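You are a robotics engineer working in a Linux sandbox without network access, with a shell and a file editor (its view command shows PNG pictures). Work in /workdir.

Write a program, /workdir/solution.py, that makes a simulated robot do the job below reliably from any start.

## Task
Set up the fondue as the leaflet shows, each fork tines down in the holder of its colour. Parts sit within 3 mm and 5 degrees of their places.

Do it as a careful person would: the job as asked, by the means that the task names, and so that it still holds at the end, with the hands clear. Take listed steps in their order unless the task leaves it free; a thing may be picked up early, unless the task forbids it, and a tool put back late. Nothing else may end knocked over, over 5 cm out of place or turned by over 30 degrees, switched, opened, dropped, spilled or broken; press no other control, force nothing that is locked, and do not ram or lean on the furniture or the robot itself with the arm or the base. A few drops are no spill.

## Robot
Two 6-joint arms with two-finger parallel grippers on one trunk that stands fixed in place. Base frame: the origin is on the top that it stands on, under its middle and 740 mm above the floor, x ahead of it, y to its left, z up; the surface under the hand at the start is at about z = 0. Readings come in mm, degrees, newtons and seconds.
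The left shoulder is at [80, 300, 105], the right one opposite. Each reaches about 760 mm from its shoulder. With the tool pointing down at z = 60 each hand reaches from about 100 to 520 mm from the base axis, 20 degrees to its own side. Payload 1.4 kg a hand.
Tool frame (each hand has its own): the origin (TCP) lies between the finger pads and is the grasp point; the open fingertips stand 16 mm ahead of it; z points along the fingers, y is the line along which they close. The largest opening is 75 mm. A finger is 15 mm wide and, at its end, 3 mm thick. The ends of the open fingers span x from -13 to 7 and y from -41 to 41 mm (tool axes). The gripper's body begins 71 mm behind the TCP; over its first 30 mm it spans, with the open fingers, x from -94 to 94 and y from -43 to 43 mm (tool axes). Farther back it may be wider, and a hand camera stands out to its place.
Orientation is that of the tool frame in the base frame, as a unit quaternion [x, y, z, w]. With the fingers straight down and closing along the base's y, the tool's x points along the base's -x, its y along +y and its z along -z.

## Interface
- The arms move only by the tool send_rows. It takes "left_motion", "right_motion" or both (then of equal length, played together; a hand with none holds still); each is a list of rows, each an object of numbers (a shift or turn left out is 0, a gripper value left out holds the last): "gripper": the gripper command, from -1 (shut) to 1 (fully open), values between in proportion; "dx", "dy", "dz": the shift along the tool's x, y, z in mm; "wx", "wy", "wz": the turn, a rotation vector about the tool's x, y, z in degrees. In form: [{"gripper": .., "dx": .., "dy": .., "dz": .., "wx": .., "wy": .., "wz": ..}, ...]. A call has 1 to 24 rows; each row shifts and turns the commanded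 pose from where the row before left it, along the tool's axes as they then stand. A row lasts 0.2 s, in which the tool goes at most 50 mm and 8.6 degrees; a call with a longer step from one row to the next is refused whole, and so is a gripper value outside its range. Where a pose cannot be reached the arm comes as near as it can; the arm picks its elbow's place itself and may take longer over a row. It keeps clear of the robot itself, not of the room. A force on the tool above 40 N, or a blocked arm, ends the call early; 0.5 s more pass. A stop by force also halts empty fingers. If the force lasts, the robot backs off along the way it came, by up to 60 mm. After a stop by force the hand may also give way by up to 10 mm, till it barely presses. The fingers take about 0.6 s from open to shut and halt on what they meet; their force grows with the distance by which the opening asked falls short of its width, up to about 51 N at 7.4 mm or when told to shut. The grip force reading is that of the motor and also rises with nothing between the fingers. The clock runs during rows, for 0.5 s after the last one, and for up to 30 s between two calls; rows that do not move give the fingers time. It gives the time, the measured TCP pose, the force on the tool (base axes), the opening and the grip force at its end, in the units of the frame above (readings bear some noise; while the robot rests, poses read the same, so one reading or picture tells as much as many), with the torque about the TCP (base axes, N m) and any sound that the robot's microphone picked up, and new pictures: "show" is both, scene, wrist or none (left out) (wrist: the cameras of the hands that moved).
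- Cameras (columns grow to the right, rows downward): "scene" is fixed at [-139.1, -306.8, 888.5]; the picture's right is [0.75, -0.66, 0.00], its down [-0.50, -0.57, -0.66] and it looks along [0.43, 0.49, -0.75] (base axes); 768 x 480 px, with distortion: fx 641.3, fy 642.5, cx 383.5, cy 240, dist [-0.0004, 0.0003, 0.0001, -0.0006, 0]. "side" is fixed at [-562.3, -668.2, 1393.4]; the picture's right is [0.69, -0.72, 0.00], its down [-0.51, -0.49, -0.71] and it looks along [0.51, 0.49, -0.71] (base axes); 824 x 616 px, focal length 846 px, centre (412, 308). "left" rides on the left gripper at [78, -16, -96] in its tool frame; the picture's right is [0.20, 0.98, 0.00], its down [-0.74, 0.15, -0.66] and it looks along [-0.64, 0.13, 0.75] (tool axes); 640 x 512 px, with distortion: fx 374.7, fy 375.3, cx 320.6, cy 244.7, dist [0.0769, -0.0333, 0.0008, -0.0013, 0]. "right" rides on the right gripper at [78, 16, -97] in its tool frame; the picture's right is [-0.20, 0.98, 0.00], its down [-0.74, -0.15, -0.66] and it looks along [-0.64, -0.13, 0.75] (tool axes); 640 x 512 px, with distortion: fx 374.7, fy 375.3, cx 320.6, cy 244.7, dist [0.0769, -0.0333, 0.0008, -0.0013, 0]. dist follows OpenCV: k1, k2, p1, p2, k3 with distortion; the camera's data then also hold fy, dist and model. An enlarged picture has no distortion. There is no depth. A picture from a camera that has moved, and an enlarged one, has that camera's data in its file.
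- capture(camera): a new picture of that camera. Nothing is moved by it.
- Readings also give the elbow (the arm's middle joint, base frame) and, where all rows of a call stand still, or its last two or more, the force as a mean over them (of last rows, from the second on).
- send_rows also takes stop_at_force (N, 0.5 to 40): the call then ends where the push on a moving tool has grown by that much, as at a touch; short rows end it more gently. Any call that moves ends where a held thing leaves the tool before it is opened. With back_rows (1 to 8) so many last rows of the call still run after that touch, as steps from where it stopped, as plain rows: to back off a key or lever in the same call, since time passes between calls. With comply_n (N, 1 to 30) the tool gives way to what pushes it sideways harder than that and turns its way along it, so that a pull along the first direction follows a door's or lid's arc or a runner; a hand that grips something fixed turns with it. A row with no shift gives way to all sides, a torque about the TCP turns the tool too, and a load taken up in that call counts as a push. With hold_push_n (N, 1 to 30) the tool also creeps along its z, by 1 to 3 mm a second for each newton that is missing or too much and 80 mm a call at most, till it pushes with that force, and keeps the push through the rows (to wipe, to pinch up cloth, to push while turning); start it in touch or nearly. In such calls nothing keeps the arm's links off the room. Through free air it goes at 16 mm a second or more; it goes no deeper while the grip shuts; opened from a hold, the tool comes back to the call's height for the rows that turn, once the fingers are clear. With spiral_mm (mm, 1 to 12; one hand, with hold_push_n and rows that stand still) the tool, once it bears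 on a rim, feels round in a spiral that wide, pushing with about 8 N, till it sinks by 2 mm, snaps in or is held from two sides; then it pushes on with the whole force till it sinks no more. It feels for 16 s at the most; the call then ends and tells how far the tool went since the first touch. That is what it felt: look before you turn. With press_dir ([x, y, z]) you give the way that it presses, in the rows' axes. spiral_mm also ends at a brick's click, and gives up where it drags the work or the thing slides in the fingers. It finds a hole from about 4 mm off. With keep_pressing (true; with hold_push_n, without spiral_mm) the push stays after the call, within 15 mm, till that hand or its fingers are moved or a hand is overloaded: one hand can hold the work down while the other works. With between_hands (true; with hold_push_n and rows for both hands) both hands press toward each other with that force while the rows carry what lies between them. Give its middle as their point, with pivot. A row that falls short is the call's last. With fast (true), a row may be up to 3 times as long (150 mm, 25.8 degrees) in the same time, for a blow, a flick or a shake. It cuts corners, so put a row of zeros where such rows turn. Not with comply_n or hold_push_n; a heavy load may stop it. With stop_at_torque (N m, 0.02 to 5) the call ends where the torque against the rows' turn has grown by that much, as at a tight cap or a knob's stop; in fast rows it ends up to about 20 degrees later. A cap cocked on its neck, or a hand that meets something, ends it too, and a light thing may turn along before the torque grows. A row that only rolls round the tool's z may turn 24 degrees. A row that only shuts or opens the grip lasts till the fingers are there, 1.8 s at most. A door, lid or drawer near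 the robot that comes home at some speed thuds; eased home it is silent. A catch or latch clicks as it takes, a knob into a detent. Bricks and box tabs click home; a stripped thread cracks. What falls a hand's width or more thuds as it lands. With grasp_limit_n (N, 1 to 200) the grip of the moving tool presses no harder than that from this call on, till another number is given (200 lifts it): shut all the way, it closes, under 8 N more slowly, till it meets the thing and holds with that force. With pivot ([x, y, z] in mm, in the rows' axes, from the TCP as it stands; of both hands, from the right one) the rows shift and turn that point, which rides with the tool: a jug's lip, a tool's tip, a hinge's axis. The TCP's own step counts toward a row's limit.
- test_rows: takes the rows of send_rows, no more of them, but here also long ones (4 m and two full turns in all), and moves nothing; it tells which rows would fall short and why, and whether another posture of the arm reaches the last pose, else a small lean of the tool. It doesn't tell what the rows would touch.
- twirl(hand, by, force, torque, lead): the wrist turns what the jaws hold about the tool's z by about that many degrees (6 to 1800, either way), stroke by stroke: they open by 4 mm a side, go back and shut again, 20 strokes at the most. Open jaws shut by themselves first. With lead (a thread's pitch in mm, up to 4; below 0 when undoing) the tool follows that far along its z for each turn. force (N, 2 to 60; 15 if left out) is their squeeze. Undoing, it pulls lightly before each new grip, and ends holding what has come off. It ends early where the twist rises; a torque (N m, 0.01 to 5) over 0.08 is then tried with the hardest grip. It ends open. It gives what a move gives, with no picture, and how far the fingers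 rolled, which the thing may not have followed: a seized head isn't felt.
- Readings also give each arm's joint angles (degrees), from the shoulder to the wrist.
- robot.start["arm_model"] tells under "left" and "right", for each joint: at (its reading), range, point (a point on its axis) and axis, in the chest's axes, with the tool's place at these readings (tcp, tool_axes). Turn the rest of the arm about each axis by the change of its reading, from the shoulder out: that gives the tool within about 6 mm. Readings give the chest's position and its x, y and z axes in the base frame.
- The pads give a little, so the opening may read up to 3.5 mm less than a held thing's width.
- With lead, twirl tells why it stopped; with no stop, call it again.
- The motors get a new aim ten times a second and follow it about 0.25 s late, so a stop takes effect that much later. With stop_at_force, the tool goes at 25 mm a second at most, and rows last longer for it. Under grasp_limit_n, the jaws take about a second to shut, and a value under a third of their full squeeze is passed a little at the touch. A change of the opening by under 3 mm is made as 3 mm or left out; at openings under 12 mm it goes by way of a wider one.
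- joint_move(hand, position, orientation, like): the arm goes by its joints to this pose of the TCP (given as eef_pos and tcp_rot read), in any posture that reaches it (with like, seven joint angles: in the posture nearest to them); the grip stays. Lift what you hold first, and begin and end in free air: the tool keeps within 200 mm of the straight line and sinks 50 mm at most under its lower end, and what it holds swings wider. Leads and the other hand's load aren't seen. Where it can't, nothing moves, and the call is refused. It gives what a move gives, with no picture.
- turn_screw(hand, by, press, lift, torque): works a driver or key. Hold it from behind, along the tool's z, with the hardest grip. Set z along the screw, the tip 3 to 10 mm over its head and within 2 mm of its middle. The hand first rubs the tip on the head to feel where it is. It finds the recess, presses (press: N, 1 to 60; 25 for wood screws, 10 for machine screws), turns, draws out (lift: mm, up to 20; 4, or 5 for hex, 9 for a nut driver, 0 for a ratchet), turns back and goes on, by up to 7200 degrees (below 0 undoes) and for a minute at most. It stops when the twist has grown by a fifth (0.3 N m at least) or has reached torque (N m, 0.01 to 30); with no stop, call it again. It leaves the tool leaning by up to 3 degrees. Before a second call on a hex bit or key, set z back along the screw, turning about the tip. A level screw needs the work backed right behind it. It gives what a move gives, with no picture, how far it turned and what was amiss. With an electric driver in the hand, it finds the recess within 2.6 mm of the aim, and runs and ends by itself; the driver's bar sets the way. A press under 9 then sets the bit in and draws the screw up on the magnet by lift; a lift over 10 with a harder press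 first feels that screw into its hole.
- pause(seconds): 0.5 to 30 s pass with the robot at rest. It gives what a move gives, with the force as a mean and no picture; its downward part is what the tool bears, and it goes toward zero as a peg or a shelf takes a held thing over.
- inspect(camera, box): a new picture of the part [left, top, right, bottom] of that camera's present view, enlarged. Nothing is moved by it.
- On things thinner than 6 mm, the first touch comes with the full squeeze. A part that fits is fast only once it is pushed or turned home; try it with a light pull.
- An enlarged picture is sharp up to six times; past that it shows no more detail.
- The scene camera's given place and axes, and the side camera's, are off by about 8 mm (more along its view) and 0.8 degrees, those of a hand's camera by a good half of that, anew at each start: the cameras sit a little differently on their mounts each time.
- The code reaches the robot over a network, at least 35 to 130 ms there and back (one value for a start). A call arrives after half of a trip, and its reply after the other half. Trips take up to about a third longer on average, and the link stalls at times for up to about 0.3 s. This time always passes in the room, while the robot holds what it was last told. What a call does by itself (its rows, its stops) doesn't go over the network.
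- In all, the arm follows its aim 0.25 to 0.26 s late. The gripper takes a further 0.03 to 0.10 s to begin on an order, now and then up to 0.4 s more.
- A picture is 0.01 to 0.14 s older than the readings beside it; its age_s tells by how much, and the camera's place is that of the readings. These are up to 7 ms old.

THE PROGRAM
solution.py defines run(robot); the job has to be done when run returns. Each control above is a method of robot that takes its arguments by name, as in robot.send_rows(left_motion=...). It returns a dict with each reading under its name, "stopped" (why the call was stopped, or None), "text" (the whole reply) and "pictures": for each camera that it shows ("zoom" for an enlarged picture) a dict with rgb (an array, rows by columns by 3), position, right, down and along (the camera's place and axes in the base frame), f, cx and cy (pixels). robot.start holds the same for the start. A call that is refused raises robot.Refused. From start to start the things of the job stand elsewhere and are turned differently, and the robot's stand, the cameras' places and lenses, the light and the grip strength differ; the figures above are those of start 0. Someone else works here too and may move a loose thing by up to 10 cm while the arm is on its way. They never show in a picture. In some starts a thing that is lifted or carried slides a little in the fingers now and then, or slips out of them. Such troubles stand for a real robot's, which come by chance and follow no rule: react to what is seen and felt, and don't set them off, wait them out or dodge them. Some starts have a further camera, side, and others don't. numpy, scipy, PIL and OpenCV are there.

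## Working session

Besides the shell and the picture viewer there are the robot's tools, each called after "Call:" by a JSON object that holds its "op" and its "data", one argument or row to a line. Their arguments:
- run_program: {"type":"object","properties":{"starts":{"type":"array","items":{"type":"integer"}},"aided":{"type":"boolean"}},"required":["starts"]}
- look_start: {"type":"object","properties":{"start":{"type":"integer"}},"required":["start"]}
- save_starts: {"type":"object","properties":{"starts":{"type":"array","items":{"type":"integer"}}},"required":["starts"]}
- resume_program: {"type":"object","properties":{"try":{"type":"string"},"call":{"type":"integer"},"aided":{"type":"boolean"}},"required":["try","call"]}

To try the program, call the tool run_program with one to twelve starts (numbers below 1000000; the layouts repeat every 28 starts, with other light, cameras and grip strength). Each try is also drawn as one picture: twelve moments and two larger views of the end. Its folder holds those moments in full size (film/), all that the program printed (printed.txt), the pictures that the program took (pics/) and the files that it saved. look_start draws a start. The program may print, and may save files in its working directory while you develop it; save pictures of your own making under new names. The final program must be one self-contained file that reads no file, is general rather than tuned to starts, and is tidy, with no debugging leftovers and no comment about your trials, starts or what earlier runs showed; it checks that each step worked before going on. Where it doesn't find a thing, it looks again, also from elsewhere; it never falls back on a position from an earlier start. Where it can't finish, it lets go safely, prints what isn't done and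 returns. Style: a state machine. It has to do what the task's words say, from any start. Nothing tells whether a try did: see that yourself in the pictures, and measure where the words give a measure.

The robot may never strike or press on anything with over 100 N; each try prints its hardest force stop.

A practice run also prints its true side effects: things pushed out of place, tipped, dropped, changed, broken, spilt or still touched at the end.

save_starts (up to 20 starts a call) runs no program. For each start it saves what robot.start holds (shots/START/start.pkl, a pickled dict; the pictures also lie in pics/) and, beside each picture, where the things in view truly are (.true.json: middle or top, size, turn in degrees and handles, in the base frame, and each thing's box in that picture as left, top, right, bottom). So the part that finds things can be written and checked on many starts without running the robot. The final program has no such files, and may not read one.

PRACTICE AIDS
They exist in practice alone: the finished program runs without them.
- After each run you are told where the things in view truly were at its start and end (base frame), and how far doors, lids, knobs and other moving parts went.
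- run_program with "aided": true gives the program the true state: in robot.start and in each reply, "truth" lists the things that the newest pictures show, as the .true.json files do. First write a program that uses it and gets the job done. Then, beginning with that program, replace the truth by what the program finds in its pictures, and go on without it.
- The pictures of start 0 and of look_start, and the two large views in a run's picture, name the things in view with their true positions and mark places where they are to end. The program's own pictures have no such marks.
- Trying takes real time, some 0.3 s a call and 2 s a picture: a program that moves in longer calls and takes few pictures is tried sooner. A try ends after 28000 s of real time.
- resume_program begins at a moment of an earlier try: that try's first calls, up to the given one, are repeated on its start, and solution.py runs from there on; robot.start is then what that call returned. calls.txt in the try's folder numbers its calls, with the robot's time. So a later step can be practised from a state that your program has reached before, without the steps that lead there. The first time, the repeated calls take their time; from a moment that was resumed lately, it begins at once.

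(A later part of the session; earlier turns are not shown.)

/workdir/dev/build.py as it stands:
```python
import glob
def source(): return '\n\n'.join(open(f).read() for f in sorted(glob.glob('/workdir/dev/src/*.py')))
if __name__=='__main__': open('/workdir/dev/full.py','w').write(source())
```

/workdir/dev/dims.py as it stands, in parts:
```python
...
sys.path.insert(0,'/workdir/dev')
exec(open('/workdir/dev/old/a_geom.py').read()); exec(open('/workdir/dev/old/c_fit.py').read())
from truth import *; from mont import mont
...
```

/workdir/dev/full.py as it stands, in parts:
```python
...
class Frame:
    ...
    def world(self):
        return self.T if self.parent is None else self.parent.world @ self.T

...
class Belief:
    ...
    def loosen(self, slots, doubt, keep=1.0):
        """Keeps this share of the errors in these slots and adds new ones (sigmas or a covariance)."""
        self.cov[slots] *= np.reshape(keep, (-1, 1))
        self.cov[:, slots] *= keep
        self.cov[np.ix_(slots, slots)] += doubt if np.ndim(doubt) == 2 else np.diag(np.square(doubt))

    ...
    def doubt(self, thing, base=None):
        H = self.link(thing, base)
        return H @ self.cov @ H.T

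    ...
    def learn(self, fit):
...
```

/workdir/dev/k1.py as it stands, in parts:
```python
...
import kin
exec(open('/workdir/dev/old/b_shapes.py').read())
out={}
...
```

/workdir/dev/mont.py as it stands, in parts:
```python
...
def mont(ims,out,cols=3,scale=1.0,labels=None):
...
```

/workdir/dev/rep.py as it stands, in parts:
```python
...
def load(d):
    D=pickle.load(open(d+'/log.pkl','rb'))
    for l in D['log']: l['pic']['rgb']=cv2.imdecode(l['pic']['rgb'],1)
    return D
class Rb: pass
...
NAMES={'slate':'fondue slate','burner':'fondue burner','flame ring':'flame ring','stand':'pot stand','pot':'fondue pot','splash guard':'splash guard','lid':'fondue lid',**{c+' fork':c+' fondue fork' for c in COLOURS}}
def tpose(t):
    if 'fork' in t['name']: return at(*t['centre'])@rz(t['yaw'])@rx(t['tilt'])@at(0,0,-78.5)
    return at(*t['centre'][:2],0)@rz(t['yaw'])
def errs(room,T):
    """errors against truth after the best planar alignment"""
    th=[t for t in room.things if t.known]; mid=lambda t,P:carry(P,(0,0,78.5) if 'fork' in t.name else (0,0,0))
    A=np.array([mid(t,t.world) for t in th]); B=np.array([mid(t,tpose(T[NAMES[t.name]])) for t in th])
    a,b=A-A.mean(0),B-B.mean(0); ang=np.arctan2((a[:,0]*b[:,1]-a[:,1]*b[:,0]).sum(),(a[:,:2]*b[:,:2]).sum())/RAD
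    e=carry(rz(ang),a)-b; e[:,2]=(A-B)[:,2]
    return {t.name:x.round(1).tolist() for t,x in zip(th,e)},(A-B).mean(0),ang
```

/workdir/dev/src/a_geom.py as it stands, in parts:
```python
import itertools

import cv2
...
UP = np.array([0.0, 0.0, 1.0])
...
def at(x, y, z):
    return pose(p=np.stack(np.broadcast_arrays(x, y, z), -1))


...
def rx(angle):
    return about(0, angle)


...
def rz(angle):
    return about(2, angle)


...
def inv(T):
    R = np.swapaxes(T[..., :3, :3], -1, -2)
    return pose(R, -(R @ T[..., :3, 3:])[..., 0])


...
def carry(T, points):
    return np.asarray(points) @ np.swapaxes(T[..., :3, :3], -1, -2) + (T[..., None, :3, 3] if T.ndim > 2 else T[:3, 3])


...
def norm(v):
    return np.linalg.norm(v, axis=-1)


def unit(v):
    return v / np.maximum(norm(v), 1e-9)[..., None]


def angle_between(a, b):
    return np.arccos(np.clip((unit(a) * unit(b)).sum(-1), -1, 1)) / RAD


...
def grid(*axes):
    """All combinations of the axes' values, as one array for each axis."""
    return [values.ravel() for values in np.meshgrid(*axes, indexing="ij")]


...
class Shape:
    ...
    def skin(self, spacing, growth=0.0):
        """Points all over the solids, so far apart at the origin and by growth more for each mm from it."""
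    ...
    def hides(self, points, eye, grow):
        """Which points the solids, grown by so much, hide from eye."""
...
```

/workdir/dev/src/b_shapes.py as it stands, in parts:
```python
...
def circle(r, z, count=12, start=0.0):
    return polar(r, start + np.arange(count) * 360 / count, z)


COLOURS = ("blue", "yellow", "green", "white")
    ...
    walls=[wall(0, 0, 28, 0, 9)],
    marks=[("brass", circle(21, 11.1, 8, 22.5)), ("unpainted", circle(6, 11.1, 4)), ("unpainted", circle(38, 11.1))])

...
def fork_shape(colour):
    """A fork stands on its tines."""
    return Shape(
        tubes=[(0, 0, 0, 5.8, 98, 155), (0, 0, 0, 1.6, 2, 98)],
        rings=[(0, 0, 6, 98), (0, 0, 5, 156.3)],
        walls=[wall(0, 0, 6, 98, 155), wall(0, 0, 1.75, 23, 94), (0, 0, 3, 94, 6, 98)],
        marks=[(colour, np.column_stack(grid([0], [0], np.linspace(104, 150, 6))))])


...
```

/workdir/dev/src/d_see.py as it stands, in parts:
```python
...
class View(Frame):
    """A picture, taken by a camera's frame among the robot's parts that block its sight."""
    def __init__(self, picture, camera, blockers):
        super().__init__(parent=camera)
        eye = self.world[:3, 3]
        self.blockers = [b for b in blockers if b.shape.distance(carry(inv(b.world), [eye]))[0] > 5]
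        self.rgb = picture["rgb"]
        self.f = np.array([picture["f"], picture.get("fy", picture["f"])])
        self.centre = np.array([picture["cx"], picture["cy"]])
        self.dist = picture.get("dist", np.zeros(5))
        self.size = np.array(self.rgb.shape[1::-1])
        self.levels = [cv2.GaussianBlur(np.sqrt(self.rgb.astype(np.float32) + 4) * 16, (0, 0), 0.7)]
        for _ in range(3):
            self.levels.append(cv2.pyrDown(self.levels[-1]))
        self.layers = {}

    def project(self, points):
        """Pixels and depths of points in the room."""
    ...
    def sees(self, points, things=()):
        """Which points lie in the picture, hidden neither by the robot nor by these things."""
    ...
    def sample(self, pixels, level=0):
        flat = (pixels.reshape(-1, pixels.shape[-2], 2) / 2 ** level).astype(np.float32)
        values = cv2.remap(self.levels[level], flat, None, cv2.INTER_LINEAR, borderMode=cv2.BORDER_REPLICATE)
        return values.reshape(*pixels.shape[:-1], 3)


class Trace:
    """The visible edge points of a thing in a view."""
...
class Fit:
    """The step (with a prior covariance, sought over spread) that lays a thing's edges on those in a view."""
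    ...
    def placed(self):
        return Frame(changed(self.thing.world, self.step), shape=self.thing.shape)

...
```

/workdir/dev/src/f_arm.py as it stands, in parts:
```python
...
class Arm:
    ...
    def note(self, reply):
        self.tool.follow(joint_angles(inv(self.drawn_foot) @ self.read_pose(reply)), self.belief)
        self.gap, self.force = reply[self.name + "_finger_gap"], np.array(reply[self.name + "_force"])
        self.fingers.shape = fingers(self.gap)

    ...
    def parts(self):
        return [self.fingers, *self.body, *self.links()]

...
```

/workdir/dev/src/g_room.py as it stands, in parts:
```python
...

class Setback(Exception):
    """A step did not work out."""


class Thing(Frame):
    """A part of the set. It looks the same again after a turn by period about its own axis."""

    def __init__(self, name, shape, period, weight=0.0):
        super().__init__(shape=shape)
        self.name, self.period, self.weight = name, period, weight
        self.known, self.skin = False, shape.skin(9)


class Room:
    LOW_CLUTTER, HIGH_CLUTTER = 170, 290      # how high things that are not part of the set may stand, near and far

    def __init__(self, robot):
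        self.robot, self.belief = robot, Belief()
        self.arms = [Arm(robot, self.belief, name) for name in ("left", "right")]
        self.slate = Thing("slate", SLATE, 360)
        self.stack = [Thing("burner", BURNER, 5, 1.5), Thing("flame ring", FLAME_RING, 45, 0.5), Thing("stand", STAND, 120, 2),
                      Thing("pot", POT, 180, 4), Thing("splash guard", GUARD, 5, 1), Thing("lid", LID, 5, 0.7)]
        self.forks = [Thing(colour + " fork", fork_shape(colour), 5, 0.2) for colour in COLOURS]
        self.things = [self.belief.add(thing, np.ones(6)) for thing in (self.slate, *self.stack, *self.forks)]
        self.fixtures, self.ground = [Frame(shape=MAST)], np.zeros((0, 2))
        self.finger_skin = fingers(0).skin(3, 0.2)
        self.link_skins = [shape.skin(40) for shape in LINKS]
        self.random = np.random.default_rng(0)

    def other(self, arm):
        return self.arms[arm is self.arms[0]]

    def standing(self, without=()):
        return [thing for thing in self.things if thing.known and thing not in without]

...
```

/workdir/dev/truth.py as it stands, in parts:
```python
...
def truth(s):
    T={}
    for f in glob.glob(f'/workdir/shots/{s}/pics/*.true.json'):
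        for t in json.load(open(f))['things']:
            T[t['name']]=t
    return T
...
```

```bash
cd /workdir/dev; cat ex4.py rep.py t1.py truth.py mont.py; ls ../runs; ls ../shots/0 ../shots/0/pics; cat ../shots/0/pics/000_scene.true.json
```

```text
from full import *
import pickle,time
np.set_printoptions(precision=2,suppress=True,linewidth=200)
def run(robot):
    room=Room(robot); log=[]
    def snap(arm,tag,r):
        p=dict(r['pictures'][arm.name]); p['rgb']=cv2.imencode('.png',p['rgb'])[1]
        log.append(dict(arm=arm.name,tag=tag,pic=p,reply={k:v for k,v in r.items() if k not in('pictures','text')}))
    for arm in room.arms:
        arm.swing([arm.aimed()-(0,30,0,0,0,0)],.8)
    for arm in room.arms:
        room.park(arm)
        for gap in (12,40,75): arm.rest(3,gap); snap(arm,'gap',arm.rest(1,show='wrist'))
    x,y=grid(np.arange(100,680,40.),np.arange(-260,740,40.)); spots=np.c_[x,y,0*x]; w=np.ones(len(x))
    for k in range(9):
        t=time.time(); opts=[(room.vantage(a,spots,w,400),a) for a in room.arms]
        (q,worth),arm=max(opts,key=lambda o:o[0][1]); 
        room.park(room.other(arm)); room.go(arm,q); r=arm.rest(3,show='wrist'); snap(arm,'survey',r)
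        v=View(r['pictures'][arm.name],arm.camera,arm.parts())
        seen=np.all([v.sees(spots+d) for d in circle(45,20,4)],0)&(norm(spots-v.world[:3,3])<650); w[seen]*=.15
        print(arm.name,q,v.world[:3,3],v.world[:3,2],round(worth,1),(w==1).sum(),round(time.time()-t,1))
    pickle.dump(dict(start={k:v for k,v in robot.start.items()},log=log),open('log.pkl','wb'))
from full import *
import pickle,glob,time
from truth import truth
from mont import mont
np.set_printoptions(precision=2,suppress=True,linewidth=200)
def load(d):
    D=pickle.load(open(d+'/log.pkl','rb'))
    for l in D['log']: l['pic']['rgb']=cv2.imdecode(l['pic']['rgb'],1)
    return D
class Rb: pass
def draw(view,things,others=(),g=.8):
    im=np.ascontiguousarray((255*(view.rgb/255.)**g).astype('uint8'))
    for t in things:
        tr=Trace(view,t,[*things,*others],5)
        for p in tr.pixels: cv2.circle(im,(int(p[0]*16),int(p[1]*16)),12,(0,255,255),-1,cv2.LINE_AA,4)
    return im
NAMES={'slate':'fondue slate','burner':'fondue burner','flame ring':'flame ring','stand':'pot stand','pot':'fondue pot','splash guard':'splash guard','lid':'fondue lid',**{c+' fork':c+' fondue fork' for c in COLOURS}}
def tpose(t):
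    if 'fork' in t['name']: return at(*t['centre'])@rz(t['yaw'])@rx(t['tilt'])@at(0,0,-78.5)
    return at(*t['centre'][:2],0)@rz(t['yaw'])
def errs(room,T):
    """errors against truth after the best planar alignment"""
    th=[t for t in room.things if t.known]; mid=lambda t,P:carry(P,(0,0,78.5) if 'fork' in t.name else (0,0,0))
    A=np.array([mid(t,t.world) for t in th]); B=np.array([mid(t,tpose(T[NAMES[t.name]])) for t in th])
    a,b=A-A.mean(0),B-B.mean(0); ang=np.arctan2((a[:,0]*b[:,1]-a[:,1]*b[:,0]).sum(),(a[:,:2]*b[:,:2]).sum())/RAD
    e=carry(rz(ang),a)-b; e[:,2]=(A-B)[:,2]
    return {t.name:x.round(1).tolist() for t,x in zip(th,e)},(A-B).mean(0),ang
from rep import *
import sys
ims=[]; stats=[]; obs=[]
for s in (1,10,5,7,3,14,16,20):
    D=load(f'../runs/008_start{s}'); r=Rb(); r.start=D['start']; room=Room(r); T=truth(s); B=room.belief; t0=time.time()
    for t in room.things:
        t.T=tpose(T[NAMES[t.name]]); t.known=True
        B.loosen(t.slots,[8,8,4,2,2,3] if 'fork' in t.name else [8,8,.3,.2,.2,3],0)
    for k,l in enumerate(D['log']):
        arm=room.arms[l['arm']=='right']; arm.note(l['reply'])
        if l['tag']=='gap':
            v=View(l['pic'],arm.camera,[]); f=Fit(v,arm.fingers,[],B.doubt(arm.fingers,v),starts=60); B.learn(f)
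            if s in(1,5): print(s,arm.name,arm.gap,'%.2f %d'%(f.share,f.count),f.step)
            if s in (1,5) and arm.name=='left': ims.append(draw(v,[Frame(arm.fingers.world,shape=arm.fingers.shape)]))
            continue
        v=View(l['pic'],arm.camera,arm.parts()+room.other(arm).parts()); line=''
        for t in sorted(room.things,key=lambda t:-len(Trace(v,t,room.things).points)):
            f=Fit(v,t,room.standing([t]),B.doubt(t,v))
            if f.count>=20:
                line+=' %s %.2f/%d'%(t.name[:5],f.share,f.count)
                if f.share>.5:
                    B.learn(f); obs.append((s,k,t.name,f.share,f.count))
                    ring=carry(t.world,t.shape.middle)*[1,1,0]; x,y=grid(np.arange(100,600,15.),np.arange(-250,600,15.)); P=np.c_[x,y,0*x]
                    P=P[v.sees(P,room.things)]; col=lambda P:(v.sample(v.project(P)[0][None])[0]/16)**2-4
                    tab=np.median(col(P),0)
                    for c,pts in t.shape.marks:
                        P=carry(t.world,pts); P=P[v.sees(P,room.standing([t] if 'fork' in t.name or t.name=='pot' else []))]
                        if len(P): stats+=[(t.name,c,tab,x) for x in col(P)]
        if s in(1,5): print(k,arm.name,line)
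        if s in (1,5) and k in(6,7,8): ims.append(draw(v,room.things))
    print(s,round(time.time()-t0,1),*errs(room,T))
pickle.dump(stats,open('col.pkl','wb')); mont(ims,'a',3,.9)
import json,glob,pickle
def truth(s):
    T={}
    for f in glob.glob(f'/workdir/shots/{s}/pics/*.true.json'):
        for t in json.load(open(f))['things']:
            T[t['name']]=t
    return T
def start(s): return pickle.load(open(f'/workdir/shots/{s}/start.pkl','rb'))
import sys,glob,numpy as np,cv2
def mont(ims,out,cols=3,scale=1.0,labels=None):
    ims=[cv2.resize(i,None,fx=scale,fy=scale,interpolation=cv2.INTER_AREA) if scale!=1 else i.copy() for i in ims]
    h=max(i.shape[0] for i in ims);w=max(i.shape[1] for i in ims)
    rows=(len(ims)+cols-1)//cols
    M=np.zeros((rows*h,cols*w,3),np.uint8)
    for k,i in enumerate(ims):
        i=np.ascontiguousarray(i)
        if labels: cv2.putText(i,str(labels[k]),(3,14),0,.5,(255,255,0),1)
        M[k//cols*h:k//cols*h+i.shape[0],k%cols*w:k%cols*w+i.shape[1]]=i
    cv2.imwrite('/workdir/view/'+out+'.png',M[...,::-1])
def last(): return sorted(glob.glob('/workdir/runs/*'))[-1]
003_start2
004_start0
005_start0
006_start0
007_start0
007_start2
007_start8
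008_start1
008_start10
008_start14
008_start16
008_start20
008_start3
008_start5
008_start7
../shots/0:
pics
start.pkl

../shots/0/pics:
000_left.json
000_left.png
000_left.true.json
000_right.json
000_right.png
000_right.true.json
000_scene.json
000_scene.png
000_scene.true.json
000_side.json
000_side.png
000_side.true.json
{"time_s": 0.0, "things": [{"name": "fondue slate", "centre": [423.0, 213.0, 34.0], "size": [210.0, 160.0, 68.0], "yaw": -94.0, "tilt": 0, "foot_top_z": [0.0, 68.0], "box": [348, 188, 489, 302]}, {"name": "blue fondue fork", "centre": [449.0, -1.0, 15.0], "size": [12.0, 12.0, 157.0], "yaw": 2.0, "tilt": 87, "foot_top_z": [2.0, 27.0], "box": [481, 276, 557, 335]}, {"name": "yellow fondue fork", "centre": [377.0, -3.0, 15.0], "size": [12.0, 12.0, 157.0], "yaw": 2.0, "tilt": 87, "foot_top_z": [2.0, 27.0], "box": [452, 299, 529, 362]}, {"name": "green fondue fork", "centre": [485.0, 0.0, 15.0], "size": [12.0, 12.0, 157.0], "yaw": 2.0, "tilt": 87, "foot_top_z": [2.0, 27.0], "box": [494, 265, 570, 322]}, {"name": "white fondue fork", "centre": [413.0, -2.0, 15.0], "size": [12.0, 12.0, 157.0], "yaw": 2.0, "tilt": 87, "foot_top_z": [2.0, 27.0], "box": [467, 288, 543, 348]}, {"name": "fondue burner", "centre": [271.0, 310.0, 16.0], "size": [56.0, 56.0, 32.0], "yaw": -168.0, "tilt": 0, "foot_top_z": [0.0, 32.0], "box": [302, 234, 334, 267]}, {"name": "flame ring", "centre": [287.0, 451.0, 6.0], "size": [56.0, 56.0, 11.0], "yaw": 90.0, "tilt": 0, "foot_top_z": [0.0, 11.0], "box": [264, 194, 294, 219]}, {"name": "pot stand", "centre": [493.0, 435.0, 36.0], "size": [124.0, 124.0, 71.0], "yaw": -92.0, "tilt": 0, "foot_top_z": [0.0, 71.0], "box": [335, 121, 397, 184]}, {"name": "fondue pot", "centre": [602.0, -53.0, 28.0], "size": [106.0, 140.0, 56.0], "yaw": -90.0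, "tilt": 0, "foot_top_z": [0.0, 56.0], "box": [568, 235, 637, 301]}, {"name": "splash guard", "centre": [508.0, -186.0, 12.0], "size": [112.0, 112.0, 24.0], "yaw": -91.0, "tilt": 0, "foot_top_z": [0.0, 24.0], "box": [595, 328, 659, 388]}, {"name": "fondue lid", "centre": [287.0, -15.0, 15.0], "size": [72.0, 72.0, 29.0], "yaw": 153.0, "tilt": 0, "foot_top_z": [0.0, 29.0], "box": [431, 349, 478, 391]}, {"name": "new cone", "centre": [288.0, -286.0, 17.0], "size": [34.0, 34.0, 33.0], "yaw": -90.0, "tilt": 0, "foot_top_z": [0.0, 33.0]}, {"name": "crank nut", "centre": [236.0, -406.0, 125.0], "size": [27.0, 27.0, 20.0], "yaw": -90.0, "tilt": 0, "foot_top_z": [114.0, 135.0]}, {"name": "bridge bar", "centre": [236.0, -406.0, 93.0], "size": [134.0, 18.0, 18.0], "yaw": -90.0, "tilt": 0, "foot_top_z": [84.0, 102.0]}, {"name": "leaflet", "centre": [448.0, -497.0, 133.0], "size": [420.0, 193.0, 265.0], "yaw": -110.0, "tilt": 0, "foot_top_z": [0.0, 265.0], "box": [658, 355, 771, 483]}, {"name": "coffee mill", "centre": [236.0, -406.0, 63.0], "size": [134.0, 130.0, 125.0], "yaw": -90.0, "tilt": 0, "foot_top_z": [0.0, 125.0]}]}
```

View /workdir/start0/pics/000_scene.png

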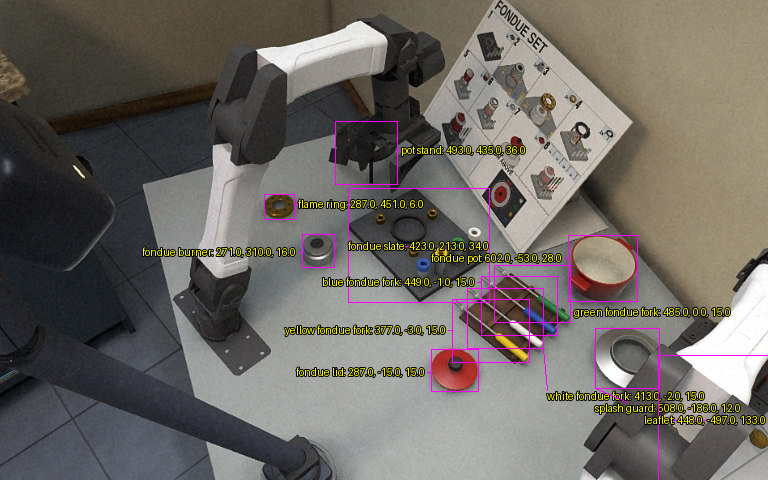

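```bash
cd /workdir/dev; cat > t2.py <<'E'
import pickle,numpy as np,collections
np.set_printoptions(precision=2,suppress=True,linewidth=200)
S=pickle.load(open('col.pkl','rb')); G=collections.defaultdict(list)
for n,c,tab,x in S: G[n,c].append(np.r_[tab,(x+3)/(tab+3)])
for k,v in G.items():
    v=np.array(v); r=v[:,3:]; L=np.log(r); lum=r.mean(1); a=L[:,0]-L[:,1]; b=L[:,1]-L[:,2]
    P=lambda x:np.percentile(x,[3,25,50,75,97])
    print('%-26s %4d lum'%(' '.join(k),len(v)),P(lum),'r-g',P(a),'g-b',P(b))
print(np.percentile(np.array([t for _,_,t,_ in S]),[1,10,50,90,99],0))
E
python t2.py; python - <<'E'
import sys; sys.path.insert(0,'/workdir/dev')
from rep import *
ims=[]
for s in (1,5,7,16):
    D=load(f'/workdir/runs/008_start{s}'); ims+=[l['pic']['rgb'] for l in D['log'] if l['tag']=='survey'][:4]
mont(ims,'a',4,.6)
E
```

```text
splash guard plain          246 lum [0.53 0.63 0.73 1.06 1.52] r-g [-0.04  0.02  0.05  0.08  0.11] g-b [-0.1  -0.02  0.04  0.09  0.13]
lid red                     260 lum [0.48 0.56 0.63 0.79 1.16] r-g [0.31 0.74 1.1  1.29 1.4 ] g-b [-0.03  0.02  0.09  0.15  0.22]
lid dark                     85 lum [0.34 0.4  0.46 0.53 0.61] r-g [0.   0.02 0.03 0.04 0.07] g-b [-0.06 -0.03 -0.02 -0.01  0.  ]
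yellow fork yellow          149 lum [0.9  1.01 1.08 1.13 1.24] r-g [-0.04  0.09  0.14  0.17  0.19] g-b [0.63 0.79 0.96 1.12 1.41]
white fork white            160 lum [1.28 1.39 1.45 1.52 1.7 ] r-g [-0.06 -0.01  0.01  0.02  0.03] g-b [-0.04 -0.03 -0.01  0.01  0.02]
blue fork blue              154 lum [0.61 0.71 0.79 0.86 0.99] r-g [-0.55 -0.43 -0.3  -0.25 -0.19] g-b [-0.68 -0.63 -0.56 -0.52 -0.46]
slate dark                  374 lum [0.37 0.48 0.54 0.59 0.67] r-g [-0.02  0.    0.01  0.02  0.07] g-b [-0.08 -0.05 -0.04 -0.02  0.03]
slate brass                 297 lum [0.39 0.48 0.55 0.66 1.02] r-g [0.15 0.24 0.26 0.29 0.32] g-b [0.51 0.72 0.8  0.88 1.02]
slate painted               360 lum [0.53 0.68 0.86 1.23 1.66] r-g [-0.86 -0.49 -0.24  0.08  0.19] g-b [-0.65 -0.54  0.05  0.71  1.35]
flame ring brass            179 lum [0.36 0.44 0.56 0.77 1.34] r-g [-0.06  0.23  0.28  0.3   0.32] g-b [0.26 0.9  0.98 1.07 1.27]
flame ring unpainted        350 lum [0.23 0.71 0.92 1.01 1.19] r-g [-0.02 -0.01  0.    0.01  0.19] g-b [-0.04 -0.01  0.    0.01  0.54]
pot cream                   226 lum [0.75 0.93 0.99 1.08 1.18] r-g [0.06 0.07 0.08 0.09 0.1 ] g-b [0.1  0.12 0.14 0.15 0.18]
pot red                     301 lum [0.41 0.51 0.57 0.67 0.93] r-g [0.23 0.49 0.69 0.95 1.38] g-b [0.09 0.14 0.16 0.19 0.25]
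burner dark                 169 lum [0.25 0.34 0.36 0.4  0.45] r-g [0.02 0.05 0.06 0.07 0.1 ] g-b [-0.04  0.    0.02  0.03  0.06]
burner plain                335 lum [0.5  0.6  0.8  1.02 1.35] r-g [-0.03  0.01  0.03  0.04  0.07] g-b [-0.16 -0.03 -0.01  0.01  0.04]
stand dark                  291 lum [0.26 0.29 0.31 0.33 0.38] r-g [0.06 0.08 0.1  0.11 0.13] g-b [0.   0.03 0.05 0.07 0.1 ]
green fork green            143 lum [0.51 0.59 0.66 0.73 0.82] r-g [-0.93 -0.8  -0.65 -0.54 -0.48] g-b [0.4  0.45 0.52 0.6  0.65]
[[110.74 112.36 102.6 ]
 [132.89 130.82 119.81]
 [166.65 159.8  145.49]
 [184.66 179.52 170.46]
 [196.01 197.72 194.91]]
```

View /workdir/view/a.png

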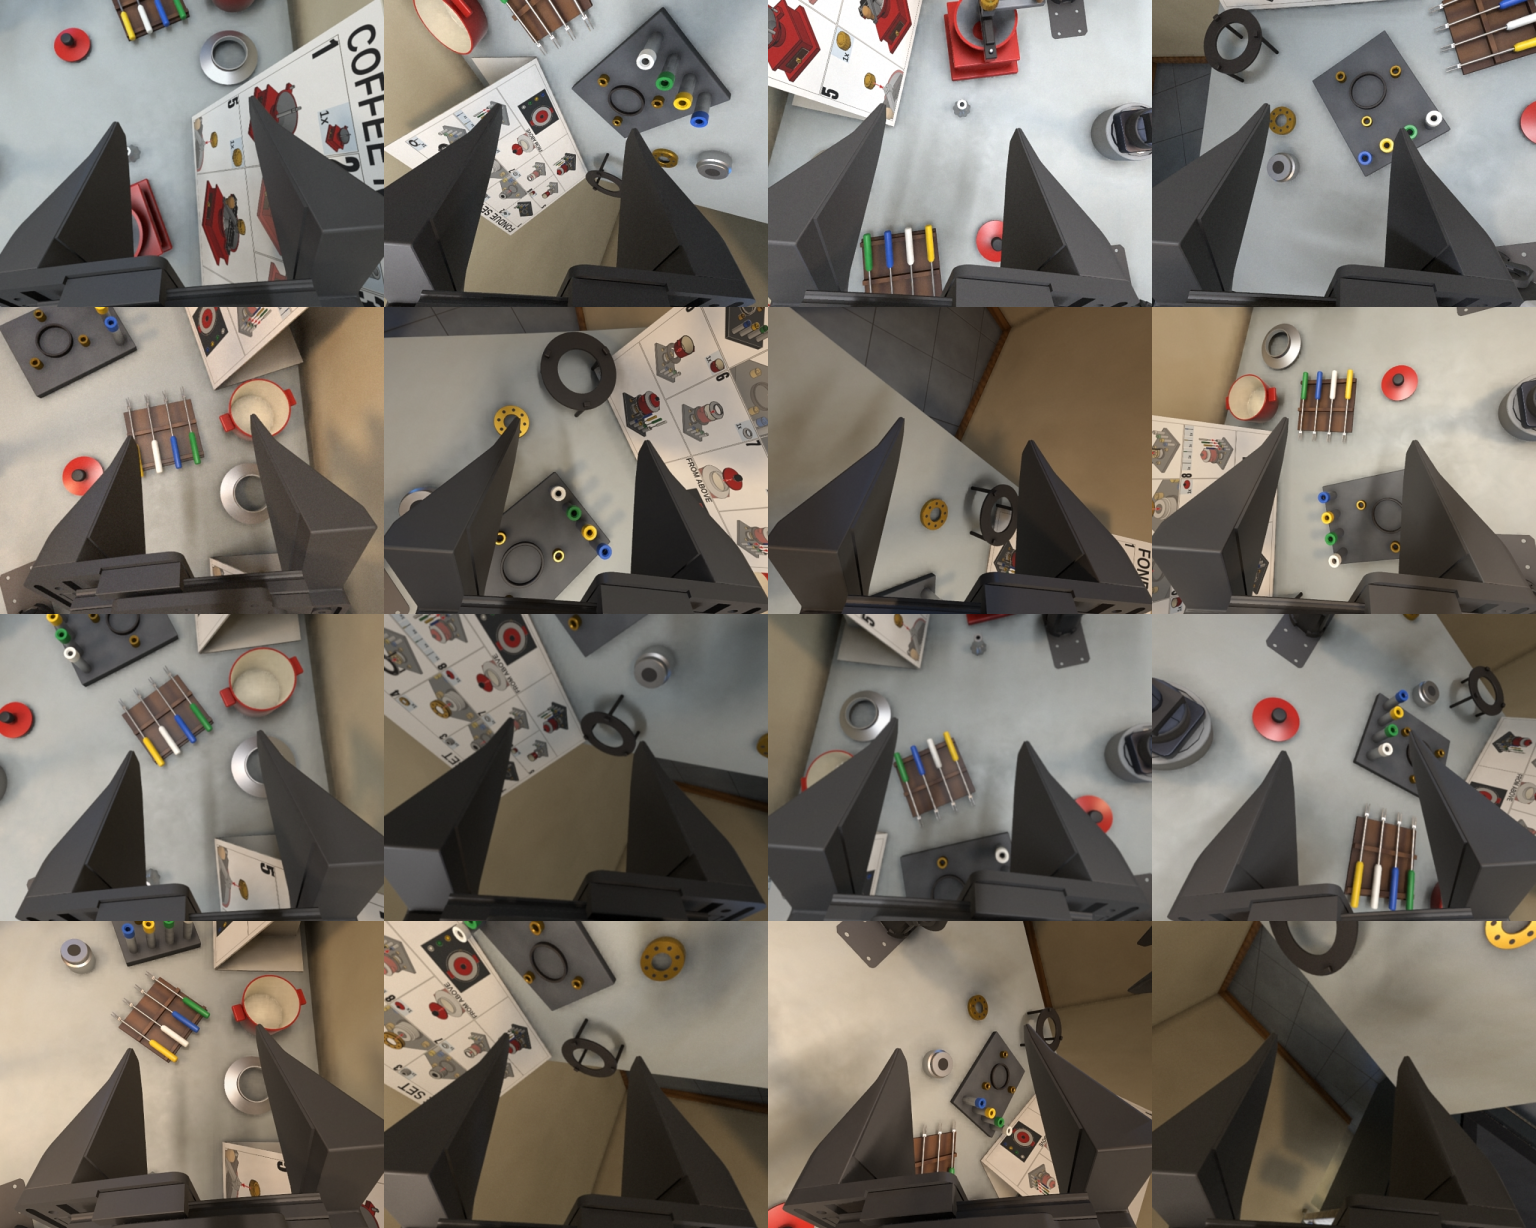

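```bash
cd /workdir/dev; cat > src/e_find.py <<'E'
# ---------------------------------------------------------------- finding a thing anywhere on the table

# Each colour's ranges of brightness, of red over green and of green over blue, as logarithms against the table's own.
TINTS = {"dark": ((-9, -0.35), (-0.2, 0.22), (-0.2, 0.22)), "plain": ((-9, 9), (-0.2, 0.22), (-0.25, 0.25)),
         "white": ((0.08, 9), (-0.15, 0.15), (-0.15, 0.15)), "cream": ((-0.6, 9), (0, 0.22), (0.02, 0.32)),
         "red": ((-9, 9), (0.25, 9), (-0.15, 0.4)), "brass": ((-9, 9), (0, 0.5), (0.35, 9)),
         "yellow": ((-0.45, 9), (-0.15, 0.35), (0.4, 9)), "green": ((-9, 9), (-9, -0.25), (0.15, 9)),
         "blue": ((-9, 9), (-9, 0), (-9, -0.28))}
TABLE = np.column_stack(grid(np.arange(60, 700, 20.0), np.arange(-420, 780, 20.0), [0]))
CELL = 3.0


def table_colour(view, things):
    spots = TABLE[TABLE[:, 0] < 560]
    spots = spots[view.sees(spots, things)]
    values = view.sample(view.project(spots)[0][None])[0] if len(spots) > 10 else view.levels[3].reshape(-1, 3)
    return np.median(values[values.sum(1) >= np.percentile(values.sum(1), 25)], 0)


def has_colour(values, table, colour):
    if colour == "painted":
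        return np.any([has_colour(values, table, each) for each in COLOURS], 0)
    if colour.startswith("not "):
        return ~has_colour(values, table, colour[4:])
    ratios = (values / table) ** 2
    tint = np.log(np.stack([ratios.mean(-1), ratios[..., 0] / ratios[..., 1], ratios[..., 1] / ratios[..., 2]], -1))
    low, high = np.transpose(TINTS[colour])
    return ((tint > low) & (tint < high)).all(-1)


def colour_match(view, table, thing, others):
    """The share of a thing's visible marks that have their colour, in the group that does worst."""
    shares = [1.0]
    for colour, points in thing.shape.marks:
        points = carry(thing.world, points)
        points = points[view.sees(points, others)]
        if len(points) >= 3:
            shares.append(has_colour(view.sample(view.project(points)[0][None])[0], table, colour).mean())
    return min(shares)


def likely_poses(view, table, thing, others, count=3):
    """The poses on the table in which a thing best matches a view's colours and the run of its edges."""
    eye = view.world[:3, 3]
    spots = TABLE[view.sees(TABLE) & (norm(TABLE - eye) < 1.9 * view.f[0])]
    if len(spots) < 4:
        return []
    turns = rz(thing.table_turns) @ thing.at_rest
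    above = carry(inv(thing.at_rest), 1000 * UP)
    edges, tangents = thing.shape.edges(above, thing.shape.radius / 7)
    shown = ~thing.shape.hides(edges, above, -0.25) & (np.abs(tangents @ unit(above)) < 0.2)
    edges, tangents = carry(turns, edges[shown]), tangents[shown] @ turns[:, :3, :3].swapaxes(1, 2)
    margin = int(norm(edges[0, :, :2]).max() / CELL) + 6
    xs, ys = (np.arange(low - margin * CELL, high + (margin + 1) * CELL, CELL) for low, high in zip(spots.min(0), spots.max(0)[:2]))
    level = int(np.clip(np.log2(CELL * view.f[0] / np.median(norm(spots - eye))), 0, 2))

    @functools.cache
    def layer(z):
        """The picture laid flat at a height, and where it shows that height."""
        points = np.stack(np.broadcast_arrays(xs[:, None], ys, z), -1)
        few = points[1::3, 1::3]
        seen = view.sees(few.reshape(-1, 3), others).reshape(few.shape[:2]).astype(np.float32)
        return view.sample(view.project(points)[0], level), cv2.resize(seen, (len(ys), len(xs)))

    colours = np.zeros((len(turns), len(xs) - 2 * margin, len(ys) - 2 * margin), np.float32)
    for colour, points in thing.shape.marks:
        points = carry(turns, points)
        values, seen = layer(round(points[0, :, 2].mean()))
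        match = cv2.dilate(has_colour(values, table, colour).astype(np.float32), np.ones((3, 3))) * seen + 0.45 * (1 - seen)
        match /= points.shape[1] * len(thing.shape.marks)
        for total, cells in zip(colours, np.rint(points[..., :2] / CELL).astype(int) + margin):
            for i, j in cells:
                total += match[i:i + total.shape[0], j:j + total.shape[1]]
    kept = np.flatnonzero(colours > 0.66)
    kept = kept[np.argsort(-colours.flat[kept])[:50000]]
    k, i, j = np.unravel_index(kept, colours.shape)
    score = colours.flat[kept]

    heights = 4 * np.rint(edges[0, :, 2] / 4)
    cells = np.rint(edges[..., :2] / CELL).astype(int) + margin
    for z in np.unique(heights) if len(kept) else ():
        values, seen = layer(z)
        slope = cv2.Sobel(values, -1, 0, 1) + 1j * cv2.Sobel(values, -1, 1, 0)
        run = seen * (slope ** 2).sum(2) / ((np.abs(slope) ** 2).sum(2) + 60 ** 2)
        for n in np.flatnonzero(heights == z):
            across = (tangents[:, n, 1] + 1j * tangents[:, n, 0]) ** 2
            score += (run[i + cells[k, n, 0], j + cells[k, n, 1]] * across[k]).real / len(heights)

    poses, found = at(xs[i + margin], ys[j + margin], 0) @ turns[k], []
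    while len(score) and score.max() > 1.05 and len(found) < count:
        found.append(poses[score.argmax()])
        score[(norm(poses[:, :2, 3] - found[-1][:2, 3]) < 15) & (angle_between(poses[:, :3, 0], found[-1][:3, 0]) < 90)] = 0
    return found
E
python - <<'E'
import re
p='/workdir/dev/src/'
s=open(p+'a_geom.py').read().replace('import itertools\n','import functools\nimport itertools\n'); open(p+'a_geom.py','w').write(s)
s=open(p+'d_see.py').read().replace('        self.layers = {}\n',''); open(p+'d_see.py','w').write(s)
s=open(p+'b_shapes.py').read()
s=s.replace('("unpainted", circle(6, 11.1, 4)), ("unpainted", circle(38, 11.1))','("not brass", np.vstack([circle(6, 11.1, 4), circle(38, 11.1)]))')
s=s.replace('marks=[(colour, np.column_stack(grid([0], [0], np.linspace(104, 150, 6))))])','marks=[(colour, np.column_stack(grid([0], [0], np.linspace(103, 151, 6)))),\n               ("not " + colour, np.column_stack(grid([-15, 15], [0], [80, 110, 125, 140, 170])))])')
open(p+'b_shapes.py','w').write(s)
s=open(p+'g_room.py').read()
a=s.index('class Thing'); b=s.index('class Room')
s=s[:a]+'''class Thing(Frame):
    """A part of the set. It looks the same again after a turn by period about its own axis."""

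    at_rest = np.eye(4)
    FOUND = (30, 30, 0.3, 0.2, 0.2, 20)         # the doubt about a pose that comes from a search

    def __init__(self, name, shape, period, weight=0.0):
        super().__init__(shape=shape)
        self.name, self.period, self.weight = name, period, weight
        self.known, self.skin = False, shape.skin(9)
        self.table_turns = np.arange(0, period, 4) if period > ROUND else np.zeros(1)


class Fork(Thing):
    at_rest = at(0, 0, 17) @ rx(87) @ at(0, 0, -120)
    FOUND = (30, 30, 4, 1.5, 1.5, 20)

    def __init__(self, colour):
        super().__init__(colour + " fork", fork_shape(colour), ROUND, 0.2)
        self.colour, self.table_turns = colour, np.arange(0, 360, 4)


'''+s[b:]
s=s.replace('Thing(colour + " fork", fork_shape(colour), 5, 0.2)','Fork(colour)').replace('BURNER, 5,','BURNER, ROUND,').replace('GUARD, 5,','GUARD, ROUND,').replace('LID, 5,','LID, ROUND,')
s=s.replace('class Setback','ROUND = 15\n\n\nclass Setback')
open(p+'g_room.py','w').write(s)
E
python build.py
cat > t3.py <<'E'
from rep import *
import sys
ims=[]
for s in map(int,sys.argv[1:]):
    D=load(f'../runs/008_start{s}'); r=Rb(); r.start=D['start']; room=Room(r); T=truth(s); B=room.belief; t0=time.time(); print('==',s)
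    for k,l in enumerate(D['log']):
        arm=room.arms[l['arm']=='right']; arm.note(l['reply'])
        if l['tag']=='gap':
            if arm.gap>60:
                v=View(l['pic'],arm.camera,[]); f=Fit(v,arm.fingers,[],B.doubt(arm.fingers,v),starts=60); B.learn(f)
            continue
        v=View(l['pic'],arm.camera,arm.parts()+room.other(arm).parts()); line=''
        for t in sorted(room.standing(),key=lambda t:-len(Trace(v,t,room.standing()).points)):
            f=Fit(v,t,room.standing([t]),B.doubt(t,v))
            if f.count>=20:
                if f.share>.7: B.learn(f)
                else: line+=' [%s %.2f/%d]'%(t.name[:5],f.share,f.count)
        tab=table_colour(v,room.standing())
        for t in [*room.stack[::-1],room.slate,*room.forks]:
            if t.known: continue
            best=None
            for P in likely_poses(v,tab,t,room.standing()):
                t.T=P; B.loosen(t.slots,t.FOUND,0)
                f=Fit(v,t,room.standing(),B.doubt(t,v),(4,4,4,3,3,4)); c=colour_match(v,tab,f.placed,room.standing())
                d=norm((carry(f.placed.world,t.shape.middle)-carry(tpose(T[NAMES[t.name]]),t.shape.middle))[:2])
                line+=' %s %.2f/%d/%.1f d%d'%(t.name[:5],f.share,f.count,c,d)
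                if f.share>.75 and f.count>=35 and c>=.5:
                    B.learn(f); t.known=True; line+='*'; break
        if line: print(k,arm.name[0],line)
    e=errs(room,T)[0]; print(round(time.time()-t0,1),[t.name for t in room.things if not t.known],{k:v for k,v in e.items() if np.abs(v).max()>1.5})
E
python t3.py 1 10 5 7 3 14 16 20
```

```text
== 1
6 r  lid 0.94/54/0.9 d6* splas 0.96/149/0.9 d1* stand 0.27/171/0.6 d643 stand 0.44/175/0.2 d641 burne 0.68/74/1.0 d636 burne 0.50/78/1.0 d630 burne 0.46/85/0.5 d878 blue  0.57/30/0.8 d7 blue  0.53/43/0.8 d100 blue  0.60/30/0.8 d7 yello 0.94/35/1.0 d7* green 0.47/36/1.0 d100 green 0.78/18/0.8 d9 green 0.94/35/1.0 d103* white 0.54/48/0.5 d277 white 0.65/49/0.8 d285 white 0.43/46/0.7 d326
7 l  pot 0.80/84/0.5 d24* stand 0.28/213/0.9 d315 stand 0.36/190/0.9 d323 stand 0.62/105/1.0 d33 flame 0.75/64/0.7 d27 burne 0.55/104/1.0 d234 burne 0.94/82/1.0 d23* slate 0.96/396/0.9 d14* blue  0.69/39/0.2 d222 blue  0.49/39/0.3 d222 blue  0.59/41/0.3 d198 white 0.73/44/0.9 d163 white 0.68/44/0.9 d180 white 0.73/45/0.9 d234
8 l  stand 0.38/147/0.4 d908 stand 0.39/154/0.5 d913 blue  0.49/41/1.0 d121 blue  0.47/43/0.8 d130 blue  0.46/41/1.0 d121 white 0.49/45/0.7 d406 white 0.54/41/0.7 d359 white 0.64/45/0.2 d471
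9 l  [lid 0.13/30] stand 0.84/171/1.0 d15* flame 0.95/100/1.0 d12* blue  0.68/38/0.3 d25 blue  0.56/48/0.0 d304 blue  0.58/48/0.0 d304 white 0.59/49/0.5 d36 white 0.75/28/1.0 d349 white 0.76/29/0.0 d377
10 r  [slate 0.28/230] [flame 0.17/98] [lid 0.06/65] blue  0.84/25/1.0 d21 blue  0.84/25/1.0 d21 blue  0.88/25/1.0 d21 white 0.67/30/0.2 d327 white 0.78/27/0.8 d293 white 0.73/22/0.0 d311
11 l  white 0.74/35/0.5 d566 white 0.78/27/0.2 d552
12 l  [splas 0.28/155] [pot 0.40/109] [yello 0.36/25] [green 0.36/25] [lid 0.20/30] blue  0.91/55/1.0 d9* white 0.58/48/0.0 d350 white 0.65/49/0.9 d335 white 0.70/30/0.6 d510
13 r  [splas 0.28/151] [pot 0.29/118] [blue  0.33/45] white 0.57/37/0.8 d339 white 0.65/37/0.8 d338 white 0.83/30/1.0 d69
14 l  white 0.74/39/0.0 d613 white 0.21/39/0.0 d610
5.7 ['white fork'] {'slate': [0.1, -3.5, 0.2], 'burner': [2.1, -2.1, 0.0], 'flame ring': [2.3, -4.4, -0.1], 'stand': [1.5, -6.7, -0.1], 'pot': [-10.9, -4.6, -0.0], 'splash guard': [23.7, 6.3, 0.0], 'lid': [27.6, 11.7, -0.0], 'blue fork': [4.5, -6.7, -0.7], 'yellow fork': [28.5, 4.9, 4.9], 'green fork': [-79.3, 5.0, 4.7]}
== 10
6 r  lid 0.48/60/0.5 d508 splas 0.94/144/0.8 d14* stand 0.28/185/0.3 d649 stand 0.31/179/0.3 d654 burne 0.72/68/0.5 d596 burne 0.69/71/0.5 d596 burne 0.46/82/0.7 d779 blue  0.29/45/0.5 d104 yello 0.49/37/0.8 d98 yello 0.65/17/0.8 d6 yello 0.44/36/0.8 d98 white 0.63/43/0.6 d345 white 0.51/43/0.5 d328 white 0.67/48/0.8 d266
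7 l  lid 0.92/75/1.0 d15* pot 0.79/117/0.8 d18* stand 0.22/193/0.8 d301 stand 0.27/156/0.9 d305 stand 0.27/173/1.0 d310 flame 0.81/114/0.9 d11* burne 0.58/79/1.0 d222 burne 0.87/70/1.0 d20* slate 0.89/282/0.7 d11* blue  0.68/41/0.7 d13 blue  0.70/40/0.7 d13 blue  0.92/36/1.0 d9* yello 0.29/28/0.0 d258 green 0.68/38/1.0 d13 green 0.68/38/1.0 d12 green 0.52/42/0.0 d36 white 0.74/27/0.0 d338 white 0.62/39/0.6 d211 white 0.56/39/0.7 d341
8 l  yello 0.90/41/1.0 d1* green 0.77/39/1.0 d2* white 0.87/39/1.0 d1*
9 l  stand 0.56/144/1.0 d4 stand 0.66/137/1.0 d4 stand 0.60/142/1.0 d5
10 r  [flame 0.49/81] [pot 0.64/36] [green 0.66/41]
13 r  [flame 0.53/55]
14 l  stand 0.25/167/0.9 d199 stand 0.23/167/0.8 d191 stand 0.24/174/0.9 d196
4.9 ['stand'] {'green fork': [1.6, -1.6, -2.0]}
== 5
6 r  lid 1.00/45/1.0 d14* splas 0.49/124/0.9 d482 splas 0.48/130/1.0 d163 splas 0.50/126/0.9 d480 pot 0.80/118/1.0 d3* stand 0.28/174/0.9 d333 stand 0.27/164/0.9 d322 stand 0.21/175/1.0 d352 burne 0.52/77/1.0 d175 burne 0.51/77/1.0 d170 burne 0.49/89/1.0 d627 slate 0.97/214/1.0 d4* blue  0.86/51/1.0 d1* yello 0.84/51/1.0 d73* green 0.92/51/1.0 d2* white 0.90/52/1.0 d2*
7 l  splas 0.47/172/1.0 d628 splas 0.36/173/1.0 d623 splas 0.44/172/1.0 d622 stand 0.92/193/1.0 d15* flame 0.99/80/1.0 d18* burne 0.24/95/1.0 d213 burne 0.54/90/0.0 d415 burne 0.76/62/1.0 d169*
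8 l  splas 0.21/166/1.0 d614 splas 0.26/160/0.9 d842 splas 0.25/166/1.0 d616
9 l  [burne 0.49/67] splas 0.92/114/1.0 d12*
11 r  [flame 0.48/102] [burne 0.11/79]
14 l  [green 0.58/36]
3.2 [] {'slate': [-9.1, 16.8, 0.4], 'burner': [65.4, -128.5, 0.0], 'flame ring': [-4.4, 15.2, -0.1], 'stand': [-4.3, 11.0, -0.2], 'pot': [-17.7, 9.9, 0.1], 'splash guard': [-20.0, 11.7, -0.0], 'lid': [-16.5, 19.0, -0.2], 'blue fork': [-16.3, 14.2, 0.2], 'yellow fork': [54.7, 2.1, 0.1], 'green fork': [-16.1, 13.5, 0.5], 'white fork': [-15.7, 15.0, 0.3]}
== 7
6 r  lid 0.95/44/1.0 d10* splas 0.34/156/0.8 d145 splas 0.48/162/1.0 d163 splas 0.37/153/0.8 d156 pot 0.84/140/1.0 d4* stand 0.23/172/0.8 d478 stand 0.24/168/0.5 d491 stand 0.27/176/0.5 d490 burne 0.44/96/0.7 d337 burne 0.37/98/0.7 d349 burne 0.40/98/0.5 d339 slate 0.94/183/1.0 d0* blue  0.92/53/1.0 d4* yello 0.91/53/1.0 d6* green 0.87/53/1.0 d5* white 0.92/53/1.0 d5*
7 l  [slate 0.41/97] splas 0.43/134/1.0 d635 splas 0.40/129/1.0 d647 splas 0.38/130/1.0 d629 stand 0.77/162/1.0 d18* burne 0.88/108/1.0 d5*
8 l  [green 0.63/46] splas 0.84/120/1.0 d9*
10 l  flame 1.00/120/1.0 d11*
12 l  [green 0.65/48] [splas 0.58/26]
3.1 [] {'flame ring': [-0.6, 1.9, -0.1]}
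== 3
6 r  lid 1.00/65/1.0 d13* splas 0.42/137/1.0 d162 splas 0.35/172/1.0 d188 splas 0.32/142/0.8 d178 pot 0.83/119/1.0 d5* stand 0.26/137/0.8 d489 stand 0.24/165/0.5 d515 stand 0.22/166/0.7 d511 burne 0.47/93/0.4 d282 burne 0.32/78/1.0 d252 burne 0.35/81/1.0 d174 blue  0.96/49/1.0 d3* green 0.84/49/1.0 d3* white 0.98/49/1.0 d0*
7 l  splas 0.58/149/0.9 d454 splas 0.43/154/0.8 d646 splas 0.45/112/1.0 d726 stand 0.55/155/1.0 d12 stand 0.56/148/1.0 d12 stand 0.83/136/1.0 d13* flame 0.87/117/1.0 d4* burne 0.48/97/1.0 d148 burne 0.46/96/1.0 d148 burne 0.48/97/1.0 d150 slate 0.90/260/1.0 d3* yello 0.46/24/1.0 d341 yello 0.51/35/0.2 d396 yello 0.46/26/1.0 d340
8 l  splas 0.91/138/1.0 d3* burne 0.63/68/1.0 d506 burne 0.59/68/1.0 d509 burne 0.40/78/0.9 d251 yello 0.86/50/1.0 d7*
9 l  burne 0.93/105/1.0 d15*
10 r  [flame 0.61/89]
3.7 [] {'white fork': [-0.7, -0.5, 1.7]}
== 14
6 r  lid 1.00/59/1.0 d16* splas 0.47/157/1.0 d157 splas 0.29/126/1.0 d458 splas 0.39/145/0.8 d148 pot 0.85/136/1.0 d7* stand 0.28/175/0.4 d457 stand 0.30/138/0.7 d306 stand 0.30/183/0.5 d432 flame 0.89/105/1.0 d4* burne 0.57/75/0.2 d315 burne 0.36/97/0.6 d484 burne 0.35/80/1.0 d327 blue  0.94/49/1.0 d6* yello 0.92/49/1.0 d7* green 0.88/49/1.0 d6* white 0.92/49/1.0 d7*
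7 l  splas 0.56/132/1.0 d638 splas 0.46/122/0.9 d366 splas 0.46/137/1.0 d624 stand 0.73/185/1.0 d3 stand 0.72/172/1.0 d4 stand 0.22/158/0.9 d23 burne 0.94/94/1.0 d4*
8 l  splas 0.93/137/1.0 d6* stand 0.27/129/0.5 d564 stand 0.26/161/0.6 d381 stand 0.32/163/0.8 d365
9 r  stand 0.59/138/1.0 d3 stand 0.23/146/0.4 d92 stand 0.26/141/0.7 d103
10 l  stand 0.92/190/1.0 d6*
12 l  [green 0.67/48] slate 0.86/362/1.0 d3*
4.8 [] {'blue fork': [-0.3, -0.4, 1.8], 'yellow fork': [-0.2, -0.4, 1.6], 'white fork': [-0.2, -0.4, 1.7]}
== 16
6 r  lid 0.51/63/0.2 d207 lid 0.38/64/0.2 d231 splas 0.43/148/0.8 d139 splas 0.39/141/1.0 d141 splas 0.30/128/1.0 d432 pot 0.86/118/1.0 d23* stand 0.21/157/0.9 d476 stand 0.23/149/0.8 d470 stand 0.25/179/0.2 d475 burne 0.95/77/1.0 d20* blue  0.86/49/1.0 d14* yello 0.90/49/1.0 d10* green 0.79/48/1.0 d16* white 0.94/49/1.0 d11*
7 l  splas 0.54/157/0.9 d428 splas 0.53/110/1.0 d684 splas 0.52/157/1.0 d433 stand 0.71/178/1.0 d25 stand 0.28/190/1.0 d31 stand 0.58/163/1.0 d25 flame 0.93/127/1.0 d19* slate 0.94/219/1.0 d12*
8 r  splas 0.26/137/1.0 d560 splas 0.33/99/1.0 d380 splas 0.30/97/0.9 d374 stand 0.28/149/0.9 d241 stand 0.26/145/0.9 d243 stand 0.29/167/0.9 d236
9 l  splas 0.27/133/0.8 d861 splas 0.27/146/0.9 d889 splas 0.26/129/0.8 d871 stand 0.20/202/0.9 d117 stand 0.20/164/1.0 d156 stand 0.23/189/1.0 d290
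10 r  splas 0.94/155/1.0 d4* stand 0.18/187/0.5 d644
11 l  lid 1.00/67/1.0 d3* stand 0.23/169/0.4 d578 stand 0.23/165/0.4 d577 stand 0.28/153/0.3 d606
12 l  stand 0.14/209/0.9 d427 stand 0.22/203/1.0 d452 stand 0.21/171/0.9 d438
13 l  stand 0.24/164/0.4 d590
14 l  stand 0.67/229/1.0 d18 stand 0.86/229/1.0 d18*
4.9 [] {'blue fork': [0.1, -0.9, 2.1], 'green fork': [0.9, 0.0, 2.0]}
== 20
6 r  lid 0.98/59/1.0 d21* splas 0.40/150/1.0 d331 splas 0.46/157/1.0 d160 splas 0.37/145/0.7 d150 pot 0.87/135/1.0 d8* stand 0.30/172/0.5 d513 stand 0.28/166/0.3 d522 stand 0.18/179/0.6 d501 burne 0.27/84/1.0 d281 burne 0.35/72/1.0 d299 burne 0.37/105/0.6 d462 blue  0.92/53/1.0 d6* yello 0.92/53/1.0 d5* green 0.84/49/1.0 d6* white 0.96/53/1.0 d5*
7 r  [yello 0.56/50] [white 0.54/50] [blue  0.46/48] [green 0.67/46] [pot 0.60/30] [lid 0.26/23] splas 0.39/114/0.8 d387 splas 0.54/127/0.9 d458 splas 0.36/111/0.9 d366 stand 0.32/146/0.9 d225 stand 0.19/162/0.9 d198 stand 0.29/157/0.9 d217 burne 0.55/76/1.0 d167 burne 0.50/76/1.0 d167 burne 0.55/76/1.0 d167 slate 0.96/294/1.0 d7*
8 l  splas 0.48/149/1.0 d646 splas 0.38/147/1.0 d660 splas 0.39/145/1.0 d658 stand 0.72/191/1.0 d4 stand 0.63/194/1.0 d1 stand 0.71/184/1.0 d2 burne 0.31/91/0.8 d212 burne 0.26/91/1.0 d219 burne 0.33/101/1.0 d132
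9 r  [lid 0.43/21] splas 0.95/150/1.0 d14* stand 0.81/126/1.0 d10* flame 0.94/96/0.8 d8* burne 0.52/61/1.0 d171 burne 0.88/68/1.0 d8*
10 l  [pot 0.64/47]
11 l  [slate 0.70/60] [yello 0.60/48]
13 r  [lid 0.69/78]
4.4 [] {'pot': [-2.7, 0.0, 0.1], 'lid': [4.4, -4.1, -0.0]}
```

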